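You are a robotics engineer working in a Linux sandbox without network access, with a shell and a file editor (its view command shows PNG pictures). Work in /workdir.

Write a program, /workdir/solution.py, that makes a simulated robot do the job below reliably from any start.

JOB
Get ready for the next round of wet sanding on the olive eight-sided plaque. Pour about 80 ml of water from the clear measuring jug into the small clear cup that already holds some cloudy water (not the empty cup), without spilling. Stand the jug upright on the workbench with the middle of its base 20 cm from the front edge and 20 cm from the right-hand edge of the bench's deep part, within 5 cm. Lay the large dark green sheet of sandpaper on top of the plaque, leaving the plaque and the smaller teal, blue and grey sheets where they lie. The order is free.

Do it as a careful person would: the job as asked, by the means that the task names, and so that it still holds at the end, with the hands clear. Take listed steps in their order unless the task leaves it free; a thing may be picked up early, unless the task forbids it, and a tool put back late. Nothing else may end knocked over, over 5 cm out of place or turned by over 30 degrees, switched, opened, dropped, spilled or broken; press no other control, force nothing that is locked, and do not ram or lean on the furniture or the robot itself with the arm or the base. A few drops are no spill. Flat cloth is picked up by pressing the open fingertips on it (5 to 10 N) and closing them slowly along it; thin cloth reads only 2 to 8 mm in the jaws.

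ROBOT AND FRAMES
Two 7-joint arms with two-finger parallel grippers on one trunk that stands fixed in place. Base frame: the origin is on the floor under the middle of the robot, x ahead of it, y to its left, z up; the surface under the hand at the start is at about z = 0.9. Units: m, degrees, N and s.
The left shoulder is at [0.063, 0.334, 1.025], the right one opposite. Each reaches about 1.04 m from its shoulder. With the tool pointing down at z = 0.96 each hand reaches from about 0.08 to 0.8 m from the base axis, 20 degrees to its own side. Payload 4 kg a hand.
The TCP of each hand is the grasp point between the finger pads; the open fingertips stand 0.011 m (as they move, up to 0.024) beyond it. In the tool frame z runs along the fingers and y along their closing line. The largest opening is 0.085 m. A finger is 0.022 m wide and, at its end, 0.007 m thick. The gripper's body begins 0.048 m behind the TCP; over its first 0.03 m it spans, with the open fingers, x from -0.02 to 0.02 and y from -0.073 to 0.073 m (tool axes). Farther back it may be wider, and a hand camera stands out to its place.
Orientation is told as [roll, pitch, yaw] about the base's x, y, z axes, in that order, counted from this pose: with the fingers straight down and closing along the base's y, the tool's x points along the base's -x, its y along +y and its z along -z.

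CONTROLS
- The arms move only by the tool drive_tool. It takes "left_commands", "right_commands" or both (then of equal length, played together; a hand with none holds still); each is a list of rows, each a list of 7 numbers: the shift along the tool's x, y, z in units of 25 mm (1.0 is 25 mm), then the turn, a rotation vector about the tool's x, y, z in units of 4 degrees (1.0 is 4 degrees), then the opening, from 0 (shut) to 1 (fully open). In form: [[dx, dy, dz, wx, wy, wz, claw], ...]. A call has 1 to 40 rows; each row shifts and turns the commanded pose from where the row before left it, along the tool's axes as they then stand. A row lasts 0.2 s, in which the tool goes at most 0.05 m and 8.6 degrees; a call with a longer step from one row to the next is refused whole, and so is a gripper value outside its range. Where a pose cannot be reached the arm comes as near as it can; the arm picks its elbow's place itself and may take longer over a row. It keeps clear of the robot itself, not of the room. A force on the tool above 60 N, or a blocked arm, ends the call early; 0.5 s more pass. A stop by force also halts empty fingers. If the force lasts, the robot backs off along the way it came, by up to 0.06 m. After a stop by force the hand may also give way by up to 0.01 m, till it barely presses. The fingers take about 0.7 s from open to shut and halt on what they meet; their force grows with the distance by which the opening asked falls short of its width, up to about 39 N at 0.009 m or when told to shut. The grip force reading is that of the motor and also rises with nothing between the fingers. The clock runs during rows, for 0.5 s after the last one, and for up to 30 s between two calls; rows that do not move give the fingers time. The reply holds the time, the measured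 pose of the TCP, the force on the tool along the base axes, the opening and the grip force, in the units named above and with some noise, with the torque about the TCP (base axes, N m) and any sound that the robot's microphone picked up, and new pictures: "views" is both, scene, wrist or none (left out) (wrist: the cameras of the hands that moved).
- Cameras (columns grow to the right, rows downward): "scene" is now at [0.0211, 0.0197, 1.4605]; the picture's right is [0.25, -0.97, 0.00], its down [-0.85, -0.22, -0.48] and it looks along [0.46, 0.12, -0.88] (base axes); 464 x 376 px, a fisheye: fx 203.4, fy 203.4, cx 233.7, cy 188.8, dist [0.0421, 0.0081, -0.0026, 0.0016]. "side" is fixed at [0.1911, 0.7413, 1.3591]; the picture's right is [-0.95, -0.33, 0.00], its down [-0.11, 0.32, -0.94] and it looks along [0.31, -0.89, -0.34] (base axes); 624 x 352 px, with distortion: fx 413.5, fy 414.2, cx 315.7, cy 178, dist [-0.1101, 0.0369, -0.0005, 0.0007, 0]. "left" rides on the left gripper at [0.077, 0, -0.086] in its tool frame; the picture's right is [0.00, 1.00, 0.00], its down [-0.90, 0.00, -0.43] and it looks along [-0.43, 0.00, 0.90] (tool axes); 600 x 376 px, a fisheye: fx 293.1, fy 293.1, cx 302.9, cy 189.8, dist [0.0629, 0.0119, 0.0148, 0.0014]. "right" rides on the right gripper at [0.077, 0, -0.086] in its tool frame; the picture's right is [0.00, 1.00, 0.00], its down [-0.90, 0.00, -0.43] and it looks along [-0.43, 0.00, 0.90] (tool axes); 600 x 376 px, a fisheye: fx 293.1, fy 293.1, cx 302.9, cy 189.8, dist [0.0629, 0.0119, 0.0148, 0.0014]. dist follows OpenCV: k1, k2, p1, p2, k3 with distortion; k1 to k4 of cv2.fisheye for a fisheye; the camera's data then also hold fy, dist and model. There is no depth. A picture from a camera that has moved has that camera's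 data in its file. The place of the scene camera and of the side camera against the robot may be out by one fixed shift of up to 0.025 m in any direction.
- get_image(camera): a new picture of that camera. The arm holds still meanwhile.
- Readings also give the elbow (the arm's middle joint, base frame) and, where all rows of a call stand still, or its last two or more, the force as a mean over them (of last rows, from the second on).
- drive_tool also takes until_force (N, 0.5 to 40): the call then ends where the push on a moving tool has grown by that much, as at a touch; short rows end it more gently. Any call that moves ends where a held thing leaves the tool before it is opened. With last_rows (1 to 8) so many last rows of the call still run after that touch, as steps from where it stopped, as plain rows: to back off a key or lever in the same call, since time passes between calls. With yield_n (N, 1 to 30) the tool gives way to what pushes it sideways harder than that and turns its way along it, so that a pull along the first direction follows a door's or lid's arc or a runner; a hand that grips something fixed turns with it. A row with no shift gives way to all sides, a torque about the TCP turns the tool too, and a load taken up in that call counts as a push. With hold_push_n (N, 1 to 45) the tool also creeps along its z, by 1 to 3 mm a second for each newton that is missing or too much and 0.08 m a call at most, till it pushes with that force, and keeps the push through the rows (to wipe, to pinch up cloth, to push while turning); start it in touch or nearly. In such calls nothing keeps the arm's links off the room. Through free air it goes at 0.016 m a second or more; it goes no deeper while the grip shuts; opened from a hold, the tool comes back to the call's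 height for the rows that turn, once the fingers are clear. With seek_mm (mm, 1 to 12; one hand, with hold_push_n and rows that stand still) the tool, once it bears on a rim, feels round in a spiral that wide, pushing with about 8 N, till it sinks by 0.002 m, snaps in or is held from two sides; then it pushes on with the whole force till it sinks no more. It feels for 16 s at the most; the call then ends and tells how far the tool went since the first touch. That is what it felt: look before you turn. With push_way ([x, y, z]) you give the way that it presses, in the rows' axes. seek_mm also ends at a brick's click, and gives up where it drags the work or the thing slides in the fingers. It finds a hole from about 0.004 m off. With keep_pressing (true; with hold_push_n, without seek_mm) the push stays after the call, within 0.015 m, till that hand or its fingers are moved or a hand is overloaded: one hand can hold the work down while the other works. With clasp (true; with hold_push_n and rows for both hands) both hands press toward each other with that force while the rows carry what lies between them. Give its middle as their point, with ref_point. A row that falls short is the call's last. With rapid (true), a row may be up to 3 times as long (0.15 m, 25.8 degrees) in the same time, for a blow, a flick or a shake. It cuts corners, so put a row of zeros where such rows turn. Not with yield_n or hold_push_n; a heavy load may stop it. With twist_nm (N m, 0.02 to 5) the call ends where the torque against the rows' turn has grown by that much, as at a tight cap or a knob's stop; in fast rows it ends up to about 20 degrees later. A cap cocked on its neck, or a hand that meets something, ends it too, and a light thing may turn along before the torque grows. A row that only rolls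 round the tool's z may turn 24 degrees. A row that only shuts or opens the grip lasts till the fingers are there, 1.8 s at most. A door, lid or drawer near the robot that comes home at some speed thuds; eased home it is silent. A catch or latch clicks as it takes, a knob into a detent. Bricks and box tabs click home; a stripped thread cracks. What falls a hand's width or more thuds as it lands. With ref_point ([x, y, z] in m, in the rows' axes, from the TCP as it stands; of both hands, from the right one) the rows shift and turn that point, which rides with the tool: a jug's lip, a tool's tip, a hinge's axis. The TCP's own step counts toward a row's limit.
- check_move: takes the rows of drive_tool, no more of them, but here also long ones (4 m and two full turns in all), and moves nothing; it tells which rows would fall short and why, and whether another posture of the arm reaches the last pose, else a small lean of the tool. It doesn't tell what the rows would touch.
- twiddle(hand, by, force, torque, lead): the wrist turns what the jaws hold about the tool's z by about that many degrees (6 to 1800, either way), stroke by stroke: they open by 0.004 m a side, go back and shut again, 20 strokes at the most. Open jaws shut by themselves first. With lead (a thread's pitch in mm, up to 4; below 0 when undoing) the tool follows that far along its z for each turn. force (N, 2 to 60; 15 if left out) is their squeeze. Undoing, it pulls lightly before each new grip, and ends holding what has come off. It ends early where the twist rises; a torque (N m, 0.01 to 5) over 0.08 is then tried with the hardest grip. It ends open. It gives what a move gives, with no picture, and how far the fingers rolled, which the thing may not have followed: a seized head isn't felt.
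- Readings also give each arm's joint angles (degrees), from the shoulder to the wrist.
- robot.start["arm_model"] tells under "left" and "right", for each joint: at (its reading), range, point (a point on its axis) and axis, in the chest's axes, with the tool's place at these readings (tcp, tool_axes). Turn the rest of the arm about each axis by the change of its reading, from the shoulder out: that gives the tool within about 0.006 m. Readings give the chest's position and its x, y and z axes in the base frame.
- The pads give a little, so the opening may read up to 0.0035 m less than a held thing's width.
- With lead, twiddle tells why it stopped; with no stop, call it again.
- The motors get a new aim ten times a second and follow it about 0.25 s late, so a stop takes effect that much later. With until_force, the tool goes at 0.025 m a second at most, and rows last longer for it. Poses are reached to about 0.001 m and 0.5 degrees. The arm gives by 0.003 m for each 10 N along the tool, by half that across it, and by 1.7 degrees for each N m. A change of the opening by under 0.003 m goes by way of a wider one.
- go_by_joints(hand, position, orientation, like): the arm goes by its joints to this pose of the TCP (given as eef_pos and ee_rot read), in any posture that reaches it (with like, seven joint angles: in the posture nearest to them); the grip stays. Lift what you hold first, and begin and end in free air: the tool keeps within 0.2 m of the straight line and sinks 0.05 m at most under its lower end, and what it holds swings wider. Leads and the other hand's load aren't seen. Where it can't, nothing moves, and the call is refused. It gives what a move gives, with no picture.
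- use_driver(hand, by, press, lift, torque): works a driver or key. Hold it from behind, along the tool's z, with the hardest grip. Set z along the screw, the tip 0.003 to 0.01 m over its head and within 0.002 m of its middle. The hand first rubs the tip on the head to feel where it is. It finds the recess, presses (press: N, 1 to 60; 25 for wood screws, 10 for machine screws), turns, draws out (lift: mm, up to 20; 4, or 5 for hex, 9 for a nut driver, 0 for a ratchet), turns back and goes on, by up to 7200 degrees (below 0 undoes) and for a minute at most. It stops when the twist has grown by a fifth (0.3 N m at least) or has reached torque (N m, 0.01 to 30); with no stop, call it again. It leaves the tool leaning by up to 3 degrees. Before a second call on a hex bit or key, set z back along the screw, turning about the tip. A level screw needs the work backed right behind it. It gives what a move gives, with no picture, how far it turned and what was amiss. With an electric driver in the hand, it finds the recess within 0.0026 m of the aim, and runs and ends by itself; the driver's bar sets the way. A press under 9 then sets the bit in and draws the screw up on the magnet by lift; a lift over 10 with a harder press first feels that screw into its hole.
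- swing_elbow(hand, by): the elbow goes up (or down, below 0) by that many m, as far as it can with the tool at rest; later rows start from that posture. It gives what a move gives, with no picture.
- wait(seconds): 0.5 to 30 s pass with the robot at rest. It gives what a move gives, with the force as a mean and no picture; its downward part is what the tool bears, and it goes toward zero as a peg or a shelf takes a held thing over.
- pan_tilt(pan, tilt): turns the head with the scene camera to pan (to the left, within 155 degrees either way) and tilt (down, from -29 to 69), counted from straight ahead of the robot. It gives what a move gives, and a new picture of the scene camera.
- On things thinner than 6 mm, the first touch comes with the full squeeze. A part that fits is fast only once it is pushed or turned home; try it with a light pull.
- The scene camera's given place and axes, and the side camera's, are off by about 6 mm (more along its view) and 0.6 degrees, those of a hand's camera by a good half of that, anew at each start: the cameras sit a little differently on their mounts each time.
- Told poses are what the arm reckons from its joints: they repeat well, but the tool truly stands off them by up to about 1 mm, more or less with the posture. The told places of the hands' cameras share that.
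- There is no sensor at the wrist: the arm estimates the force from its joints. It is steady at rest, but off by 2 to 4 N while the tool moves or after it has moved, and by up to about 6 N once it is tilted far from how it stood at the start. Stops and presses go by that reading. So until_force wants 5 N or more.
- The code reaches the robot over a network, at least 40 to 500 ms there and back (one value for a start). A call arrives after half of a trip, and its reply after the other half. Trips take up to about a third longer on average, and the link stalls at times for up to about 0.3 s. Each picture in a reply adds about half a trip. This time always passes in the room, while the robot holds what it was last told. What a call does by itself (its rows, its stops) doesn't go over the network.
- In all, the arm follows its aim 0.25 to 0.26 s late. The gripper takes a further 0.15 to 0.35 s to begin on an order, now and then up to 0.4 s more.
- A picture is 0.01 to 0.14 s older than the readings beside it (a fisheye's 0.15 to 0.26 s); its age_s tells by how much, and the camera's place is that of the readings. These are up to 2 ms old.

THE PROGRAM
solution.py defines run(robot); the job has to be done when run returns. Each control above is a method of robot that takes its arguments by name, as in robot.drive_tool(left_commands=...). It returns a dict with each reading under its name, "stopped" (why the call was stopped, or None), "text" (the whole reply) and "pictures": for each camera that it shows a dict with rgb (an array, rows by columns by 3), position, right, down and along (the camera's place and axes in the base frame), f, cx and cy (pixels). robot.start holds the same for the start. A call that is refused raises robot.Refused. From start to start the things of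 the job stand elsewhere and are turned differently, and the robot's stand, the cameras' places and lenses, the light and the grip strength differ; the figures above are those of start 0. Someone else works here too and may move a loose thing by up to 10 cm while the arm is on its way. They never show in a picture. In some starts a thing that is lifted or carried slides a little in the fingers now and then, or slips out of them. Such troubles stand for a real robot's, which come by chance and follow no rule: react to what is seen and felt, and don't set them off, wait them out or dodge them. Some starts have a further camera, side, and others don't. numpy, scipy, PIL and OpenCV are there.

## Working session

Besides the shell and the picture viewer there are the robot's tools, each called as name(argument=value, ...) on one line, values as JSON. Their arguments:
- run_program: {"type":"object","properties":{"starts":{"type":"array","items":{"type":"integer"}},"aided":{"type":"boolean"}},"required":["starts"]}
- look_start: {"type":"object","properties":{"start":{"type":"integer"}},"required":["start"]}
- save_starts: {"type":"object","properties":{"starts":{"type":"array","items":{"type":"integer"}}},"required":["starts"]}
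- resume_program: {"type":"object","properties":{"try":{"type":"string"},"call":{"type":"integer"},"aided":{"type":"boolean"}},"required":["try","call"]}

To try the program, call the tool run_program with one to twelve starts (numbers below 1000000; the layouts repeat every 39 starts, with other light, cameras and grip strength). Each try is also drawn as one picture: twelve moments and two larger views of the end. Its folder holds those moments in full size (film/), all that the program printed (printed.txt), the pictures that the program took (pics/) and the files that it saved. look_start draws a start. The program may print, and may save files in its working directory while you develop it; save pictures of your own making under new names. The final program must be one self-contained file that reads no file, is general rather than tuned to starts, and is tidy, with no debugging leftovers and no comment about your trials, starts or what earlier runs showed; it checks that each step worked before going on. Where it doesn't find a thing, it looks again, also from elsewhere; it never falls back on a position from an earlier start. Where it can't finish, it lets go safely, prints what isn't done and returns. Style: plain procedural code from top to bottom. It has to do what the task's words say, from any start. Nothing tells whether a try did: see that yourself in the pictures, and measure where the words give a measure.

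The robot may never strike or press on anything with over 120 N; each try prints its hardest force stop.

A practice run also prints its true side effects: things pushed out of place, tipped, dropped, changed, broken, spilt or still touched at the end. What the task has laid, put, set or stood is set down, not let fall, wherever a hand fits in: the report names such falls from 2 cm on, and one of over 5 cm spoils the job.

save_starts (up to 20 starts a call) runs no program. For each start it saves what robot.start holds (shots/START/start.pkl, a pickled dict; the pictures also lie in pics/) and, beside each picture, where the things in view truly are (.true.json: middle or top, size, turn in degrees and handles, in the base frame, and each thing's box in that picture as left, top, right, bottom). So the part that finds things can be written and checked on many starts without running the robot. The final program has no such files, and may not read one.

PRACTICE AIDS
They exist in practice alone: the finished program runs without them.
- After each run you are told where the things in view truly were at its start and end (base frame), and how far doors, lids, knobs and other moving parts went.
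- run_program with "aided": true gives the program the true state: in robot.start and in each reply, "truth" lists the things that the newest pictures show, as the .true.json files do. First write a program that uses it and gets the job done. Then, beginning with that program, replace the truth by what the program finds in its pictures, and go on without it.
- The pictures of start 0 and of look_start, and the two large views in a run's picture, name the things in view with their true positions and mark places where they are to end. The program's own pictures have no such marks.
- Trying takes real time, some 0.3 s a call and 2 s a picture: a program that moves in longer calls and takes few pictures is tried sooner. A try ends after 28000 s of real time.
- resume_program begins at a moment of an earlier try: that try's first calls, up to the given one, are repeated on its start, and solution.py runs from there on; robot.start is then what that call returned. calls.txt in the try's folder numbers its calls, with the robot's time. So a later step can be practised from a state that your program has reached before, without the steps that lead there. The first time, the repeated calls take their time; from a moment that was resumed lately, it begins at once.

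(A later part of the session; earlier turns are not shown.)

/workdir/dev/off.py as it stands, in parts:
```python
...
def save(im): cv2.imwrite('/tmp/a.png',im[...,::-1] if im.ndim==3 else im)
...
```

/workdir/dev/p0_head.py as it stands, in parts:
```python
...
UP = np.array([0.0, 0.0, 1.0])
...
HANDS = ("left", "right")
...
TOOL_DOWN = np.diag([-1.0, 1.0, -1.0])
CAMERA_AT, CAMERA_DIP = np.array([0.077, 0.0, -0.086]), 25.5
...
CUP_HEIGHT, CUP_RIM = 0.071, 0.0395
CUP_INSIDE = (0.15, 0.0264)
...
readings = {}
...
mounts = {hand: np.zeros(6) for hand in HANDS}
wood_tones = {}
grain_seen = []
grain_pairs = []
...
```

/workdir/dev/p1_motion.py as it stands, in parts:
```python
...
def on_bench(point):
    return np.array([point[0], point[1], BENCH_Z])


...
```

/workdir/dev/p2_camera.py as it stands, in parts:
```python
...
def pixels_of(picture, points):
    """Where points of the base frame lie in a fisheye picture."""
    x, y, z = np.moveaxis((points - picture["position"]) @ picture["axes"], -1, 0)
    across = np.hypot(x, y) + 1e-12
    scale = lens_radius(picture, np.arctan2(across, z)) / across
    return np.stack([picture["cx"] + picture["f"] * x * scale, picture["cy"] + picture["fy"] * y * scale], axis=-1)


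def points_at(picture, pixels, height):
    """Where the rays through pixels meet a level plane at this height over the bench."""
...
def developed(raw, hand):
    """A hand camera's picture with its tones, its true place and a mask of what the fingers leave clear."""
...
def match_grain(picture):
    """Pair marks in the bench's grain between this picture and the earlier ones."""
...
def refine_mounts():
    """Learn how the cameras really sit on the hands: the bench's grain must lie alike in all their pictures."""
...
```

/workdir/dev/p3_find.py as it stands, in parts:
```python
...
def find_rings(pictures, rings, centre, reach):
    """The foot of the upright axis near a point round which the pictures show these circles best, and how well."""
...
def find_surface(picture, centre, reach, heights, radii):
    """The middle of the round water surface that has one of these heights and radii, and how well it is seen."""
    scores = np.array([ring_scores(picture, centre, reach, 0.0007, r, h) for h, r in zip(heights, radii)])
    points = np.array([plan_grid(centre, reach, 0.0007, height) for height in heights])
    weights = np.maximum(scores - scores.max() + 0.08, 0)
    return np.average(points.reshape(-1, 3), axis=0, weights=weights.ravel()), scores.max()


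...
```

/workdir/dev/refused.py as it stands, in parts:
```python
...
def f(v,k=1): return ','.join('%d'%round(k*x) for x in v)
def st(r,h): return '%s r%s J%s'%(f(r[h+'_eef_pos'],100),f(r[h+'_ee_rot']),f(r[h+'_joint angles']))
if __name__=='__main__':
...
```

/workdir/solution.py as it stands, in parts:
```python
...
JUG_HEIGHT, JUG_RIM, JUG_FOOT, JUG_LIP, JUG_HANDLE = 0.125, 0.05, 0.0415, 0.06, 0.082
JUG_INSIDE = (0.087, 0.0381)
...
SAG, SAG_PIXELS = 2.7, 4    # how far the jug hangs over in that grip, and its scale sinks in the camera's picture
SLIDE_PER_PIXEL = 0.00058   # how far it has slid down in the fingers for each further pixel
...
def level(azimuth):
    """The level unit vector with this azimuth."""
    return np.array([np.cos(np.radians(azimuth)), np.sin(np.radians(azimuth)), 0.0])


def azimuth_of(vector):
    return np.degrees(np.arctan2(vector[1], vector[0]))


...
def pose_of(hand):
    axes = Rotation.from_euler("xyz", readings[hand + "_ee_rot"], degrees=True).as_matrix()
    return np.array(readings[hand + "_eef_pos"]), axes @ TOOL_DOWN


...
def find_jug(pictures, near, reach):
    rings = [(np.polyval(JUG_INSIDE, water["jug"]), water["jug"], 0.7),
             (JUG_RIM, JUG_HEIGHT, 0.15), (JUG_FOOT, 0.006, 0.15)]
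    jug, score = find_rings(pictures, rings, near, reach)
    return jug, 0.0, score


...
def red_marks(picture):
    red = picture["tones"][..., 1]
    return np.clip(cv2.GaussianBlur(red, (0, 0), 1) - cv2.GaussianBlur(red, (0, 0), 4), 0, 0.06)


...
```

```bash
cd /workdir; cat dev/vol.py; echo ------; cat dev/vm.py; echo ------; ls runs/025_start10015 runs/025_start10015/pics; cat runs/025_start10015/pics/$(ls runs/025_start10015/pics | grep left.json | head -3 | tail -1); head -c 2500 runs/025_start10015/calls.txt
```

```text
exec(open('/workdir/dev/off.py').read())
import glob
def fit(ps,hs,rs):
    S=np.array([[sum(ring_scores(p,c,0.0007,0.0007,r,h).max() for p,c in ps)/len(ps) for r in rs] for h in hs])
    w=np.maximum(S-S.max()+0.06,0); return (w.sum(1)@hs)/w.sum(),(w.sum(0)@rs)/w.sum(),S.max()
for d in sorted(glob.glob(f'/workdir/runs/{sys.argv[1]}*')):
    run=os.path.basename(d); P=pics(run); ip=[o[0] for o in P if o[1]=='volume_in_cup']; out=run
    for k,hs,rs in (('jug',np.arange(0.048,0.075,0.001),np.arange(0.041,0.0461,0.0005)),('cup',np.arange(0.02,0.058,0.001),np.arange(0.029,0.0366,0.0005))):
        G=[[],[]]
        for i,tag,h,p,T,r in P:
            if k not in T or not any(('jug' if k=='jug' else 'water cup') in x['name'] for x in r.get('truth',[])): continue
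            c=tplace(T,k)[0]
            if T[k]['foot_top_z'][0]>0.9005 or T[k]['tilt']>0 or ip[0]<i<ip[-1] or apart(p['position'],c)>0.3: continue
            if tones_at(p,np.array([[c+0.04*UP+0.04*level(a) for a in range(0,360,20)]]))[1].mean()>0.75: G[i>=ip[-1]].append((p,c))
        (h0,r0,s0),(h1,r1,s1)=[fit(g,hs,rs) for g in G]
        out+=' | %s n%d,%d h %.1f %.1f r %.1f %.1f s %.2f %.2f -> %.1f ml'%(k,len(G[0]),len(G[1]),1000*h0,1000*h1,1000*r0,1000*r1,s0,s1,1e6*np.pi*abs(h0-h1)*(r0*r0+r0*r1+r1*r1)/3)
    print(out)
------
import sys; sys.path.insert(0,'/workdir/dev')
from common import *
L=log(sys.argv[1]); keys=sys.argv[2].split(',') if len(sys.argv)>2 else ['']
cols=int(sys.argv[3]) if len(sys.argv)>3 else 4; w=int(sys.argv[4]) if len(sys.argv)>4 else 360
ims=[];lab=[]
for i,(t,r) in enumerate(L):
    for c,p in r['pictures'].items():
        if i and any((k==str(i) if k.isdigit() else k in t) for k in keys): ims.append(p['rgb']); lab.append(f'{i} {t[-24:]} {c[0]}')
cv2.imwrite('/tmp/a.png',mont(ims,cols,(w,int(w*376/600)),lab)[...,::-1])
------
runs/025_start10015:
calls.txt
film
film.png
pics
printed.txt
solution.py

runs/025_start10015/pics:
000_left.json
000_left.png
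000_right.json
000_right.png
000_scene.json
000_scene.png
000_side.json
000_side.png
006_right.json
006_right.png
011_right.json
011_right.png
016_right.json
016_right.png
021_left.json
021_left.png
026_left.json
026_left.png
031_left.json
031_left.png
036_right.json
036_right.png
041_left.json
041_left.png
050_right.json
050_right.png
053_right.json
053_right.png
058_right.json
058_right.png
070_right.json
070_right.png
075_right.json
075_right.png
078_right.json
078_right.png
082_right.json
082_right.png
085_right.json
085_right.png
088_right.json
088_right.png
094_right.json
094_right.png
097_left.json
097_left.png
101_left.json
101_left.png
103_right.json
103_right.png
108_left.json
108_left.png
110_right.json
110_right.png
115_left.json
115_left.png
130_right.json
130_right.png
134_right.json
134_right.png
137_right.json
137_right.png
143_right.json
143_right.png
155_right.json
155_right.png
167_right.json
167_right.png
170_right.json
170_right.png
174_right.json
174_right.png
{"position": [0.3975, 0.305, 1.1896], "right": [-0.9001, -0.4356, -0.004], "down": [-0.4022, 0.8346, -0.3764], "along": [0.1673, -0.3372, -0.9264], "f": 293.1, "cx": 302.9, "cy": 189.8, "fy": 293.1, "dist": [0.0629, 0.0119, 0.0148, 0.0014], "model": "fisheye", "age_s": 0.235}1 8.0 s go_by_joints
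2 18.1 s go_by_joints
3 19.3 s wait
4 19.6 s get_image
5 27.9 s go_by_joints
6 28.8 s drive_tool
7 30.0 s wait
8 30.2 s get_image
9 31.4 s drive_tool
10 39.7 s go_by_joints
11 40.9 s wait
12 41.2 s get_image
13 45.0 s go_by_joints
14 48.5 s go_by_joints
15 49.7 s wait
16 49.9 s get_image
17 58.3 s go_by_joints
18 59.4 s drive_tool
19 60.6 s wait
20 60.8 s get_image
21 62.1 s drive_tool
22 70.5 s go_by_joints
23 71.7 s wait
24 72.0 s get_image
25 82.2 s go_by_joints
26 85.2 s go_by_joints
27 86.5 s wait
28 86.8 s get_image
29 90.2 s go_by_joints
30 93.8 s go_by_joints
31 95.0 s wait
32 95.2 s get_image
33 99.3 s go_by_joints
34 100.8 s drive_tool
35 104.4 s go_by_joints
36 105.5 s drive_tool
37 106.8 s wait
38 107.0 s get_image
39 110.5 s drive_tool
40 111.7 s wait
41 111.9 s get_image
42 113.8 s drive_tool
43 115.2 s drive_tool
44 116.4 s wait
45 116.7 s get_image
46 125.0 s drive_tool
47 126.5 s drive_tool
48 131.8 s drive_tool
49 132.7 s drive_tool
50 134.3 s drive_tool
51 140.2 s go_by_joints
52 142.0 s drive_tool
53 143.2 s wait
54 143.4 s get_image
55 146.0 s drive_tool
56 153.9 s go_by_joints
57 155.2 s wait
58 155.4 s get_image
59 157.5 s drive_tool
60 158.7 s wait
61 159.0 s get_image
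62 161.3 s drive_tool
63 162.5 s wait
64 162.8 s get_image
65 164.3 s drive_tool
66 165.5 s wait
67 165.8 s get_image
68 167.4 s drive_tool
69 168.7 s wait
70 168.9 s get_image
71 176.7 s drive_tool
72 183.0 s go_by_joints
73 184.2 s drive_tool
74 185.4 s wait
75 185.6 s get_image
76 187.0 s wait
77 187.2 s get_image
78 191.7 s drive_tool
79 193.5 s wait
80 194.7 s wait
81 194.9 s get_image
82 196.5 s wait
83 196.7 s get_image
84 201.2 s drive_tool
85 202.9 s wait
86 204.1 s wait
87 204.3 s get_image
88 205.9 s wait
89 206.2 s get_image
90 210.5 s drive_tool
91 212.2 s wait
92 213.4 s wait
93 213.7 s get_image
94 215.2 s drive_tool
95 221.3 s go_by_joints
96 230.2 s drive_tool
97 232.6 s drive_tool
98 234.6 s drive_tool
99 238.7 s drive_tool
100 239.6 s drive_tool
101 242.1 s drive_tool
102 243.5 s drive_tool
103 250.9 s go_by_joints
104 252.6 s drive_tool
105 253.8 s wait
106 254.1 s get_image
107 257.0 s go_by_joints
108 258.2 s wait
109 258.4 s get_image
110 261.4 s go_by_joints
111 262.6 s wait
112 262.8 s get_image
113 265.0 s drive_tool
114 269.6 s go_by_joints
115 271.2 s drive_tool
116 272.4 s wait
117 272.6 s get_image
118 274.2 s drive_tool
119 277.0 s drive_tool
120 290.1 s drive_tool
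121 291.1 s drive_tool
122 294.6 s drive_tool
123 29
```

```bash
cd /workdir; cat > dev/vol25.py <<'EOF'
exec(open('/workdir/dev/off.py').read())
import glob,json
from PIL import Image
CAM=np.array([[0,1,0],[-np.cos(np.radians(25.5)),0,-np.sin(np.radians(25.5))],[-np.sin(np.radians(25.5)),0,np.cos(np.radians(25.5))]]).T
def load(f,width=0.085):
    raw=json.load(open(f[:-4]+'.json')); raw['rgb']=np.array(Image.open(f).convert('RGB')); hand='left' if 'left' in os.path.basename(f) else 'right'
    A=np.stack([raw['right'],raw['down'],raw['along']],1)@CAM.T
    readings[hand+'_eef_pos']=np.array(raw['position'])-A@CAMERA_AT
    readings[hand+'_ee_rot']=Rotation.from_matrix(A@TOOL_DOWN).as_euler('xyz',degrees=True)
    readings[hand+'_width']=width
    return developed(raw,hand)
def vol(inside,h): t,r=inside; return 1e6*np.pi*((r+t*h)**3-r**3)/(3*t)
def one(d):
    for h in HANDS: mounts[h]=np.zeros(6)
    grain_seen.clear(); wood_tones.clear(); grain_pairs.clear()
    fs=[f for f in sorted(glob.glob(d+'/pics/*.png')) if not os.path.basename(f).startswith('000')]
    for f in fs[:8]:
        match_grain(load(f)); refine_mounts()
    out=[];crops=[]
    cups=[f for f in fs if 'left.png' in f and abs(json.load(open(f[:-4]+'.json'))['position'][2]-1.122)<0.006 and -0.80<json.load(open(f[:-4]+'.json'))['along'][2]]
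    for f in cups:
        p=load(f); c=points_at(p,np.array([[p['cx'],p['cy']]]),0.05)[0]
        rim,rs=find_rings([p],[(CUP_RIM+s,CUP_HEIGHT,0.5) for s in (-0.002,0.002)],on_bench(c),0.025)
        hs=np.arange(0.02,0.065,0.001); s,sc=find_surface(p,rim,0.0014,hs,np.polyval(CUP_INSIDE,hs))
        out.append((vol(CUP_INSIDE,s[2]-0.9),sc)); u,v=np.int32(pixels_of(p,rim+0.04*UP)); crops.append(p['rgb'][v-60:v+60,u-60:u+60])
    print(os.path.basename(d),' '.join('%.0f(%.2f)'%o for o in out),'-> %.1f ml'%(out[-1][0]-out[0][0]),flush=True)
    im=cv2.resize(np.hstack([crops[0],crops[-1]]),None,fx=1.6,fy=1.6); cv2.putText(im,os.path.basename(d)[9:],(4,16),0,0.55,(0,0,255),2); return im
from multiprocessing import Pool
with Pool(4) as P: ims=P.map(one,sorted(glob.glob(f'/workdir/runs/{sys.argv[1]}*')))
while len(ims)%3: ims.append(ims[0]*0)
save(np.vstack([np.hstack(ims[i:i+3]) for i in range(0,len(ims),3)]))
EOF
OMP_NUM_THREADS=1 python3 dev/vol25.py 025
```

```text
025_start20039 64(0.95) 64(0.94) 113(0.94) 144(0.93) -> 80.0 ml
025_start10015 65(0.89) 65(0.89) 112(0.90) 147(0.89) -> 82.1 ml
025_start105678 66(0.85) 66(0.87) 114(0.90) 146(0.93) -> 80.0 ml
025_start216789 65(0.83) 67(0.85) 118(0.89) 146(0.91) -> 80.4 ml
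025_start30063 66(0.77) 66(0.80) 113(0.88) 146(0.90) -> 79.5 ml
025_start40088 66(0.80) 64(0.85) 115(0.89) 146(0.92) -> 80.2 ml
025_start327890 66(0.82) 66(0.83) 117(0.90) 143(0.90) -> 76.6 ml
025_start50113 64(0.93) 64(0.93) 115(0.92) 145(0.92) -> 80.5 ml
025_start72345 65(0.85) 66(0.86) 115(0.89) 150(0.91) -> 84.4 ml
025_start61234 66(0.78) 66(0.81) 117(0.90) 148(0.92) -> 82.1 ml
025_start83456 65(0.79) 65(0.83) 121(0.89) 143(0.90) -> 77.4 ml
025_start94567 64(0.91) 65(0.89) 112(0.90) 146(0.91) -> 81.7 ml
```

View /tmp/a.png

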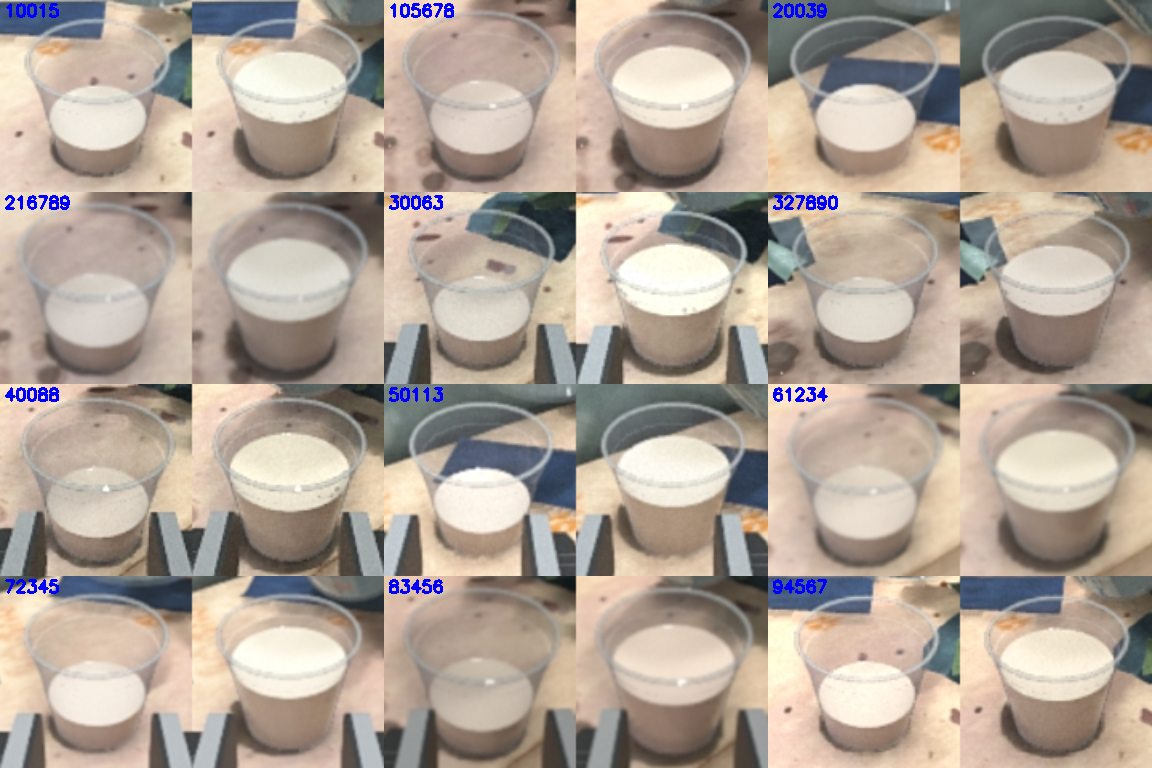

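View /workdir/runs/025_start50113/film.png

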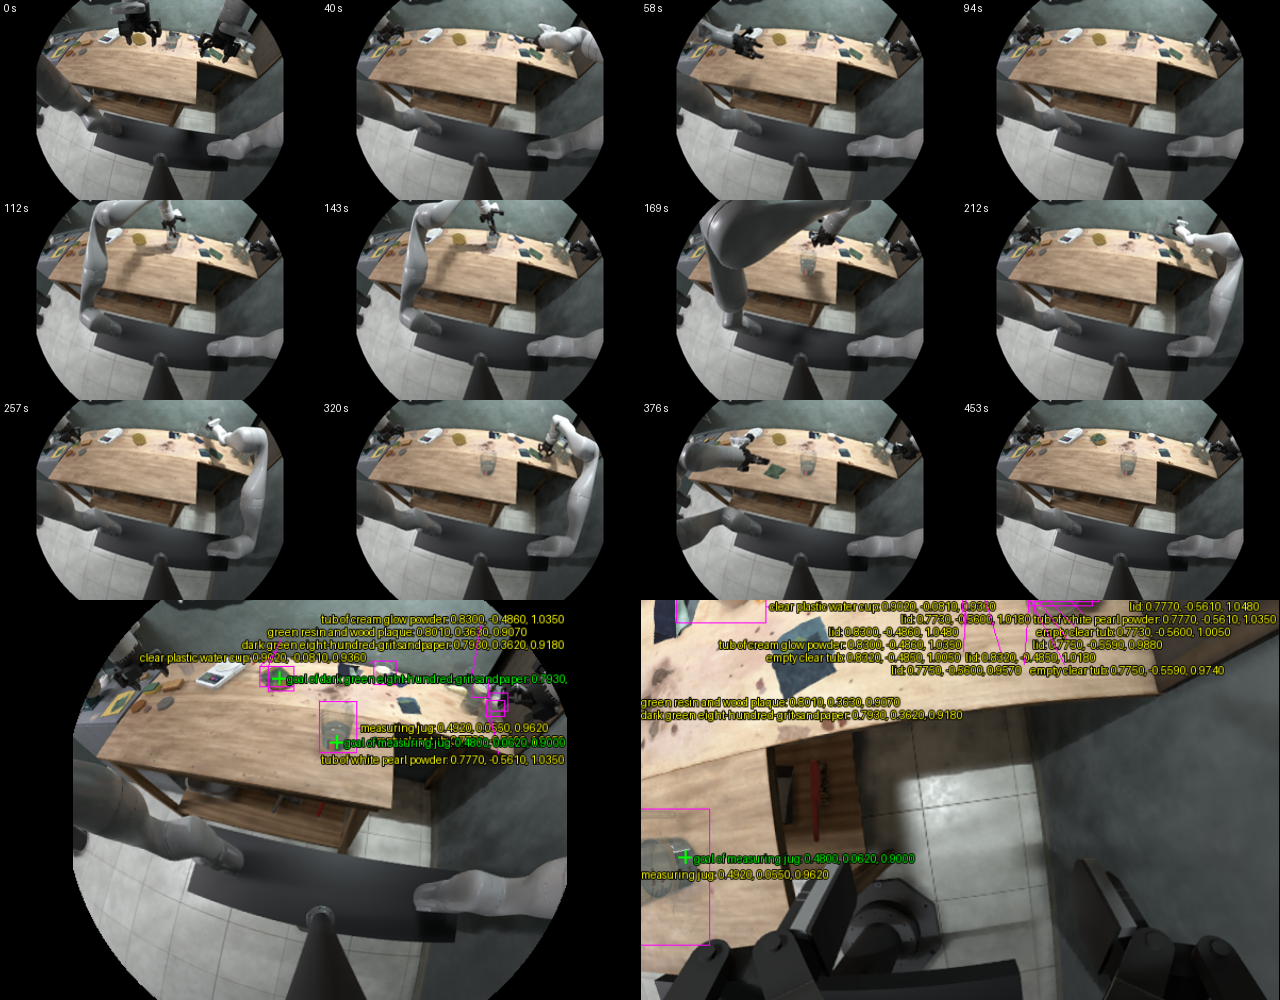

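```bash
cd /workdir; cat > dev/m25.py <<'EOF'
import sys,glob,os,cv2,numpy as np
d=sys.argv[1]; skip=int(sys.argv[2]); out=sys.argv[3]
fs=[f for f in sorted(glob.glob(d+'/pics/*.png')) if not os.path.basename(f).startswith('000')][skip:]
ims=[]
for f in fs:
    im=cv2.resize(cv2.imread(f),(300,188),interpolation=cv2.INTER_AREA); cv2.putText(im,os.path.basename(f)[:5],(4,16),0,0.55,(0,0,255),2); ims.append(im)
while len(ims)%6: ims.append(ims[0]*0)
cv2.imwrite(out,np.vstack([np.hstack(ims[i:i+6]) for i in range(0,len(ims),6)]))
EOF
python3 dev/m25.py runs/025_start50113 6 /tmp/b.png; python3 dev/m25.py runs/025_start83456 6 /tmp/c.png; for d in runs/025*; do echo $d $(tail -1 $d/calls.txt); done
```

```text
runs/025_start10015 145 343.1 s go_by_joints
runs/025_start105678 174 411.1 s go_by_joints
runs/025_start20039 175 422.9 s go_by_joints
runs/025_start216789 175 454.3 s go_by_joints
runs/025_start30063 153 338.9 s go_by_joints
runs/025_start327890 152 330.8 s go_by_joints
runs/025_start40088 174 403.8 s go_by_joints
runs/025_start50113 194 453.0 s go_by_joints
runs/025_start61234 178 440.9 s go_by_joints
runs/025_start72345 150 324.5 s go_by_joints
runs/025_start83456 193 405.5 s go_by_joints
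runs/025_start94567 146 372.6 s go_by_joints
```

View /tmp/b.png

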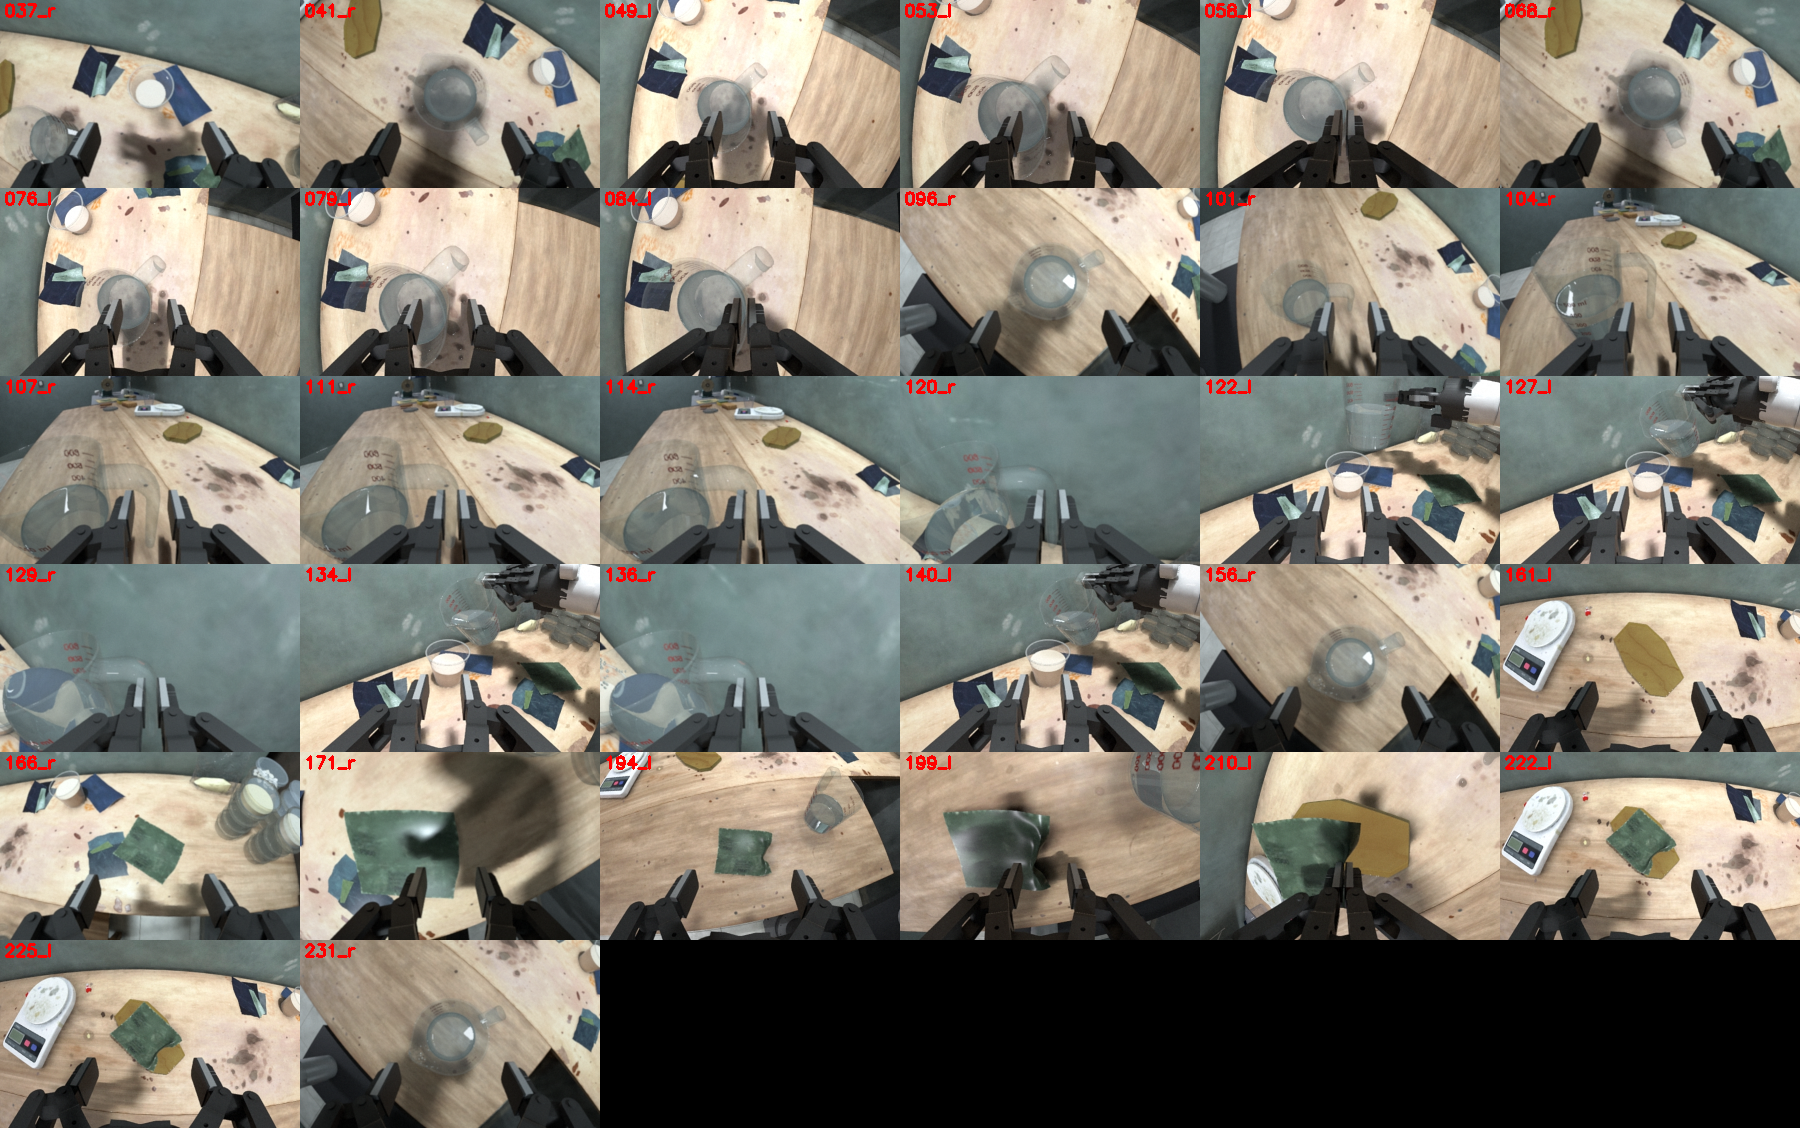

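View /tmp/c.png

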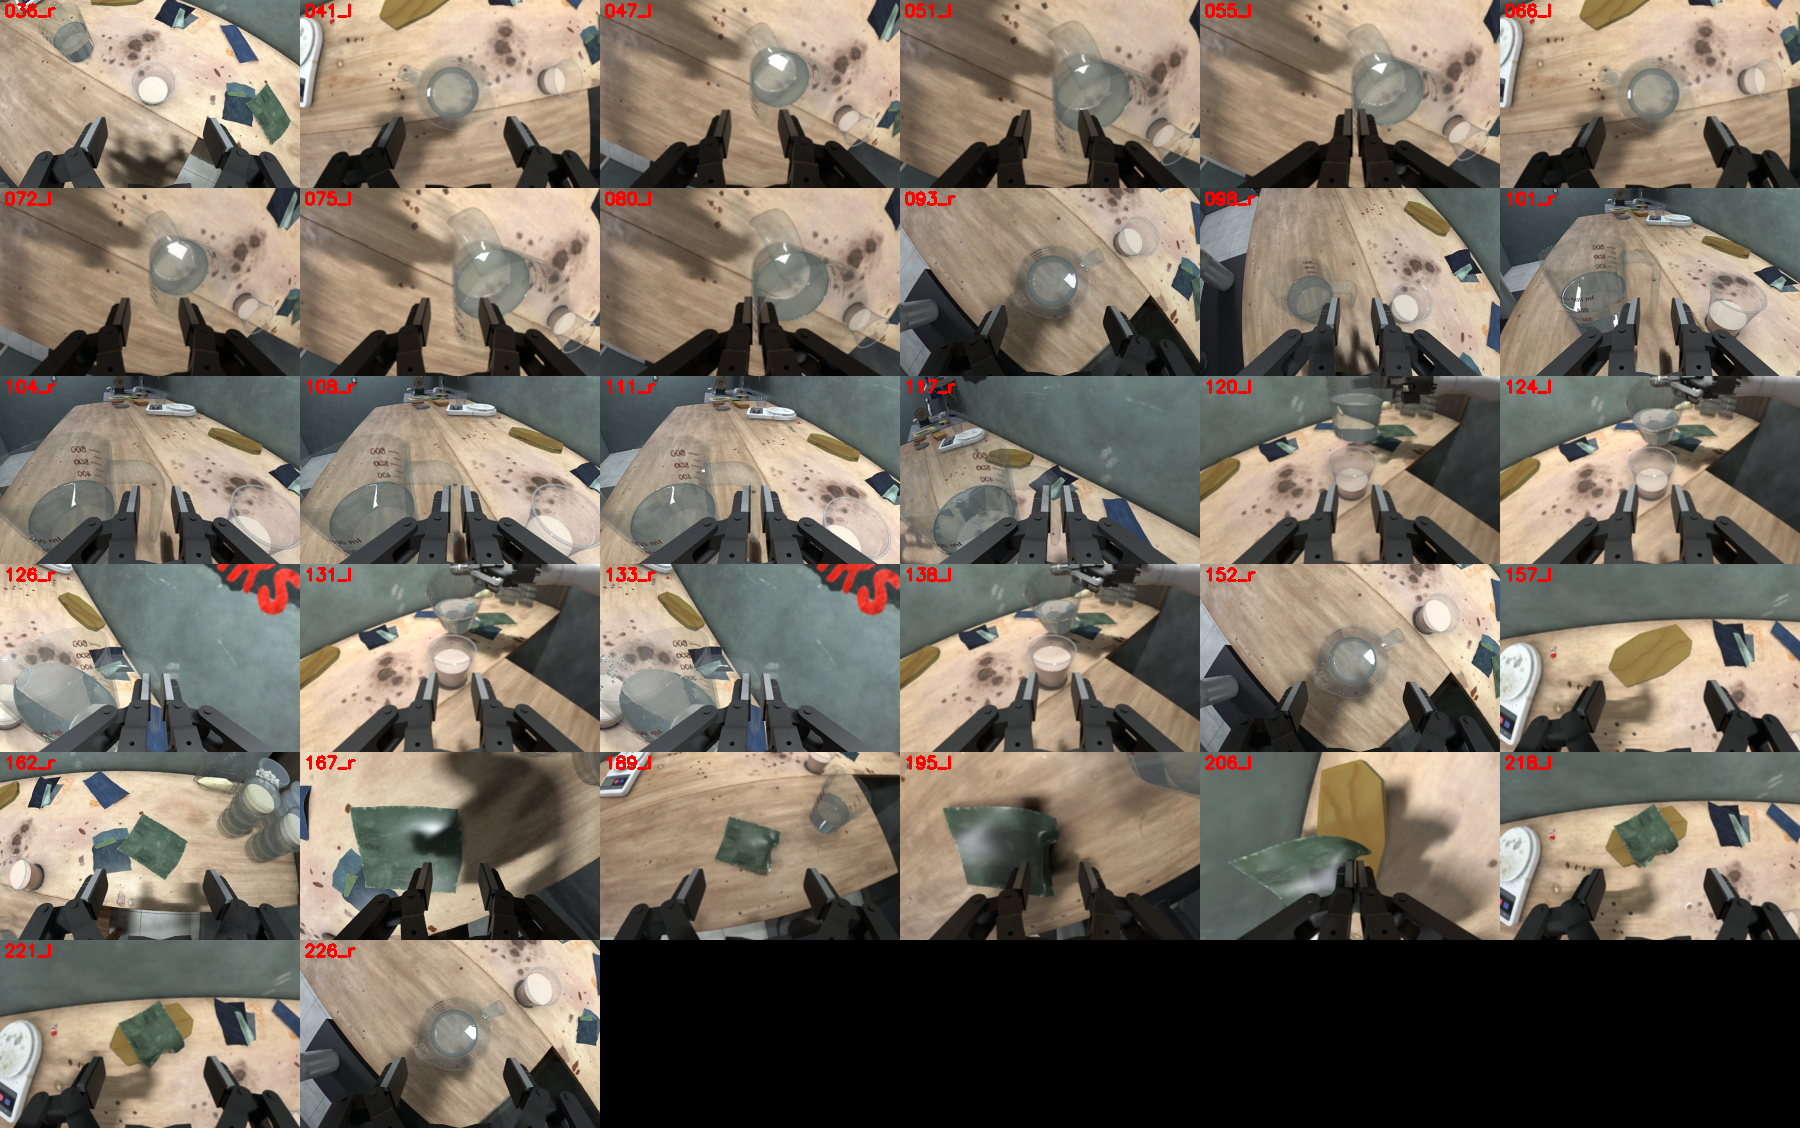

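```bash
cd /workdir; sed -n 28,80p runs/025_start50113/calls.txt | paste - - - -; echo; sed -n 28,193p runs/025_start83456/calls.txt | paste - - - - - -
```

```text
28 86.2 s get_image	29 89.0 s go_by_joints	30 90.2 s wait	31 90.5 s get_image
32 94.5 s go_by_joints	33 96.0 s drive_tool	34 99.8 s go_by_joints	35 100.9 s drive_tool
36 102.2 s wait	37 102.4 s get_image	38 105.7 s drive_tool	39 107.0 s wait
40 107.2 s get_image	41 108.9 s drive_tool	42 110.4 s drive_tool	43 111.6 s wait
44 111.9 s get_image	45 113.8 s drive_tool	46 118.9 s drive_tool	47 119.8 s drive_tool
48 122.1 s drive_tool	49 126.6 s go_by_joints	50 130.0 s go_by_joints	51 131.2 s wait
52 131.4 s get_image	53 135.5 s go_by_joints	54 136.9 s drive_tool	55 141.0 s go_by_joints
56 142.1 s drive_tool	57 143.3 s wait	58 143.6 s get_image	59 146.9 s drive_tool
60 148.1 s wait	61 148.3 s get_image	62 150.1 s drive_tool	63 151.4 s drive_tool
64 152.6 s wait	65 152.9 s get_image	66 159.6 s drive_tool	67 161.0 s drive_tool
68 166.3 s drive_tool	69 167.2 s drive_tool	70 168.8 s drive_tool	71 174.4 s go_by_joints
72 177.6 s go_by_joints	73 178.8 s wait	74 179.0 s get_image	75 181.3 s drive_tool
76 188.6 s go_by_joints	77 189.9 s wait	78 190.1 s get_image	79 192.3 s drive_tool
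80 193.6 s wait			

28 83.3 s get_image	29 86.6 s go_by_joints	30 89.5 s go_by_joints	31 90.6 s wait	32 90.7 s get_image	33 92.7 s drive_tool
34 95.6 s go_by_joints	35 96.4 s drive_tool	36 97.5 s wait	37 97.6 s get_image	38 100.7 s drive_tool	39 101.8 s wait
40 101.9 s get_image	41 103.4 s drive_tool	42 104.6 s drive_tool	43 105.7 s wait	44 105.8 s get_image	45 107.6 s drive_tool
46 112.6 s drive_tool	47 113.4 s drive_tool	48 114.8 s drive_tool	49 117.7 s go_by_joints	50 119.5 s drive_tool	51 120.6 s wait
52 120.7 s get_image	53 122.6 s drive_tool	54 125.5 s go_by_joints	55 126.2 s drive_tool	56 127.3 s wait	57 127.5 s get_image
58 130.6 s drive_tool	59 131.7 s wait	60 131.8 s get_image	61 133.5 s drive_tool	62 134.7 s drive_tool	63 135.8 s wait
64 135.9 s get_image	65 141.6 s drive_tool	66 143.2 s drive_tool	67 148.9 s drive_tool	68 149.7 s drive_tool	69 151.1 s drive_tool
70 151.9 s drive_tool	71 154.9 s go_by_joints	72 157.9 s go_by_joints	73 159.0 s wait	74 159.1 s get_image	75 161.2 s drive_tool
76 169.1 s go_by_joints	77 170.2 s wait	78 170.3 s get_image	79 172.3 s drive_tool	80 173.4 s wait	81 173.6 s get_image
82 175.7 s drive_tool	83 176.8 s wait	84 176.9 s get_image	85 178.2 s drive_tool	86 179.3 s wait	87 179.4 s get_image
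88 181.1 s drive_tool	89 182.2 s wait	90 182.3 s get_image	91 187.7 s drive_tool	92 194.2 s go_by_joints	93 195.2 s drive_tool
94 196.3 s wait	95 196.4 s get_image	96 197.6 s wait	97 197.7 s get_image	98 202.0 s drive_tool	99 203.6 s wait
100 204.7 s wait	101 204.8 s get_image	102 206.2 s wait	103 206.3 s get_image	104 210.5 s drive_tool	105 212.1 s wait
106 213.2 s wait	107 213.3 s get_image	108 214.8 s wait	109 214.9 s get_image	110 219.0 s drive_tool	111 220.7 s wait
112 221.8 s wait	113 221.9 s get_image	114 223.2 s drive_tool	115 229.7 s go_by_joints	116 238.3 s drive_tool	117 239.9 s drive_tool
118 244.3 s drive_tool	119 245.1 s drive_tool	120 246.9 s drive_tool	121 248.1 s drive_tool	122 254.9 s go_by_joints	123 256.5 s drive_tool
124 257.6 s wait	125 257.7 s get_image	126 261.5 s go_by_joints	127 263.9 s go_by_joints	128 265.5 s drive_tool	129 266.6 s wait
130 266.7 s get_image	131 270.1 s go_by_joints	132 273.0 s go_by_joints	133 274.1 s wait	134 274.2 s get_image	135 277.0 s drive_tool
136 281.7 s go_by_joints	137 283.1 s drive_tool	138 284.2 s wait	139 284.3 s get_image	140 285.6 s drive_tool	141 287.6 s drive_tool
142 298.0 s drive_tool	143 298.8 s drive_tool	144 302.2 s drive_tool	145 304.2 s drive_tool	146 308.0 s go_by_joints	147 309.6 s drive_tool
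148 311.8 s drive_tool	149 314.1 s drive_tool	150 314.9 s drive_tool	151 321.7 s drive_tool	152 322.5 s drive_tool	153 324.3 s drive_tool
154 325.7 s drive_tool	155 331.0 s go_by_joints	156 333.8 s go_by_joints	157 334.9 s wait	158 335.0 s get_image	159 338.5 s drive_tool
160 341.7 s go_by_joints	161 343.1 s drive_tool	162 344.2 s wait	163 344.3 s get_image	164 345.7 s drive_tool	165 348.3 s drive_tool
166 358.1 s drive_tool	167 358.9 s drive_tool	168 362.3 s drive_tool	169 364.0 s drive_tool	170 367.0 s go_by_joints	171 368.8 s drive_tool
172 369.9 s wait	173 370.0 s get_image	174 371.6 s drive_tool	175 374.0 s drive_tool	176 374.9 s drive_tool	177 381.2 s drive_tool
178 382.1 s drive_tool	179 383.9 s drive_tool	180 385.1 s drive_tool	181 388.6 s go_by_joints	182 390.6 s drive_tool	183 391.7 s wait
184 391.8 s get_image	185 392.8 s drive_tool	186 393.9 s wait	187 394.1 s get_image	188 396.8 s go_by_joints	189 399.4 s go_by_joints
190 401.0 s drive_tool	191 402.1 s wait	192 402.2 s get_image	193 405.5 s go_by_joints		
```

```bash
cd /workdir; cat > dev/slide25.py <<'EOF'
src=open('/workdir/dev/vol25.py').read(); exec(src[:src.index('def one')])
def prep(d):
    for h in HANDS: mounts[h]=np.zeros(6)
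    grain_seen.clear(); wood_tones.clear(); grain_pairs.clear()
    fs=[f for f in sorted(glob.glob(d+'/pics/*.png')) if not os.path.basename(f).startswith('000')]
    for f in fs[:8]: match_grain(load(f)); refine_mounts()
    return fs
for d,top,seq in (('025_start50113','041',[('053',.0425),('058',.004),('079',.0425),('084',.004)]),('025_start83456','041',[('051',.0425),('055',.004),('075',.0425),('080',.004)])):
    fs=prep('/workdir/runs/'+d); F=lambda n:[f for f in fs if os.path.basename(f).startswith(n)][0]
    p=load(F(top)); jug=find_jug([p],on_bench(p['position']),0.14)[0]
    for n,w in seq:
        hs=0.068+np.arange(-0.004,0.024,0.001)
        s,sc=find_surface(load(F(n),w),jug,0.025,hs,np.full_like(hs,np.polyval(JUG_INSIDE,0.068)))
        print(d,n,'surface vs standing (mm)',(1000*(s-jug-0.068*UP)).round(1),'score %.2f'%sc)
# handle grips: scale's shift in the right camera from the grip picture on
for d in sorted(glob.glob('/workdir/runs/025*')):
    for h in HANDS: mounts[h]=np.zeros(6)
    fs=[f for f in sorted(glob.glob(d+'/pics/*.png')) if not os.path.basename(f).startswith('000')]
    J=lambda f:json.load(open(f[:-4]+'.json'))
    load(fs[0]); load(fs[3])
    ci=[i for i,f in enumerate(fs) if 'left.png' in f and abs(J(f)['position'][2]-1.122)<0.006 and J(f)['along'][2]>-0.8]
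    rs=[f for f in fs[:ci[0]] if 'right.png' in f][-3:]+[f for f in fs[ci[0]:ci[-1]] if 'right.png' in f]
    p=load(rs[0],0.01); pt,A=pose_of('right'); hd=azimuth_of(A[:,2])-90
    jug=on_bench(pt+0.009*A[:,2]-JUG_HANDLE*level(hd)); u,v=np.int32(pixels_of(p,jug+0.048*level(hd+80)+0.1*UP)); T=red_marks(p)[v-25:v+25,u-40:u+40]
    o=[]
    for f in rs[1:]:
        _,sc,_,c=cv2.minMaxLoc(cv2.matchTemplate(red_marks(load(f,0.01)),T,cv2.TM_CCOEFF_NORMED)); o.append('%.1f(%.2f)'%(1000*SLIDE_PER_PIXEL*(c[1]-(v-25)-SAG_PIXELS),sc))
    print(os.path.basename(d),'handle slide mm',*o)
EOF
python3 dev/slide25.py; md5sum solution.py runs/025_start10015/solution.py
```

```text
025_start50113 053 surface vs standing (mm) [-0.9  0.1  1.1] score 0.72
025_start50113 058 surface vs standing (mm) [ 4.2 -5.8  0.8] score 0.60
025_start50113 079 surface vs standing (mm) [ 4.4 -4.8  1.2] score 0.73
025_start50113 084 surface vs standing (mm) [ 8.6 -9.3 12. ] score 0.52
025_start83456 051 surface vs standing (mm) [-0.6 -1.2 -0.3] score 0.72
025_start83456 055 surface vs standing (mm) [-2.  -1.7 -0.2] score 0.71
025_start83456 075 surface vs standing (mm) [-2.7 -1.1 -0.6] score 0.72
025_start83456 080 surface vs standing (mm) [-5.2 -1.5 15.4] score 0.67
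025_start10015 handle slide mm 2.3(0.87) 7.5(0.68) 7.5(0.67) 7.5(0.66)
025_start105678 handle slide mm 0.0(0.91) 0.0(0.82) 4.1(0.73) 4.1(0.72)
025_start20039 handle slide mm -0.6(0.90) 0.0(0.76) 0.0(0.78) -0.6(0.77)
025_start216789 handle slide mm 0.6(0.87) 0.6(0.81) 0.6(0.79) 0.6(0.79)
025_start30063 handle slide mm 1.7(0.84) 4.6(0.71) 7.5(0.65) 7.5(0.66)
025_start327890 handle slide mm 1.2(0.87) 1.7(0.75) 1.2(0.75) 1.2(0.75)
025_start40088 handle slide mm 0.6(0.84) 1.2(0.79) 1.2(0.77) 0.6(0.78)
025_start50113 handle slide mm 1.2(0.86) 1.7(0.73) 2.9(0.78) 2.9(0.77)
025_start61234 handle slide mm 0.0(0.88) 4.1(0.79) 4.1(0.73) 4.1(0.73)
025_start72345 handle slide mm -0.6(0.93) 0.0(0.78) 0.0(0.74) 2.9(0.74)
025_start83456 handle slide mm 0.0(0.91) 2.9(0.83) 2.3(0.74) 2.3(0.76)
025_start94567 handle slide mm 0.0(0.88) 0.0(0.77) 0.0(0.72) 0.0(0.75)
6ad704e2868f6140ee0590ba71fc92c0  solution.py
6ad704e2868f6140ee0590ba71fc92c0  runs/025_start10015/solution.py
```

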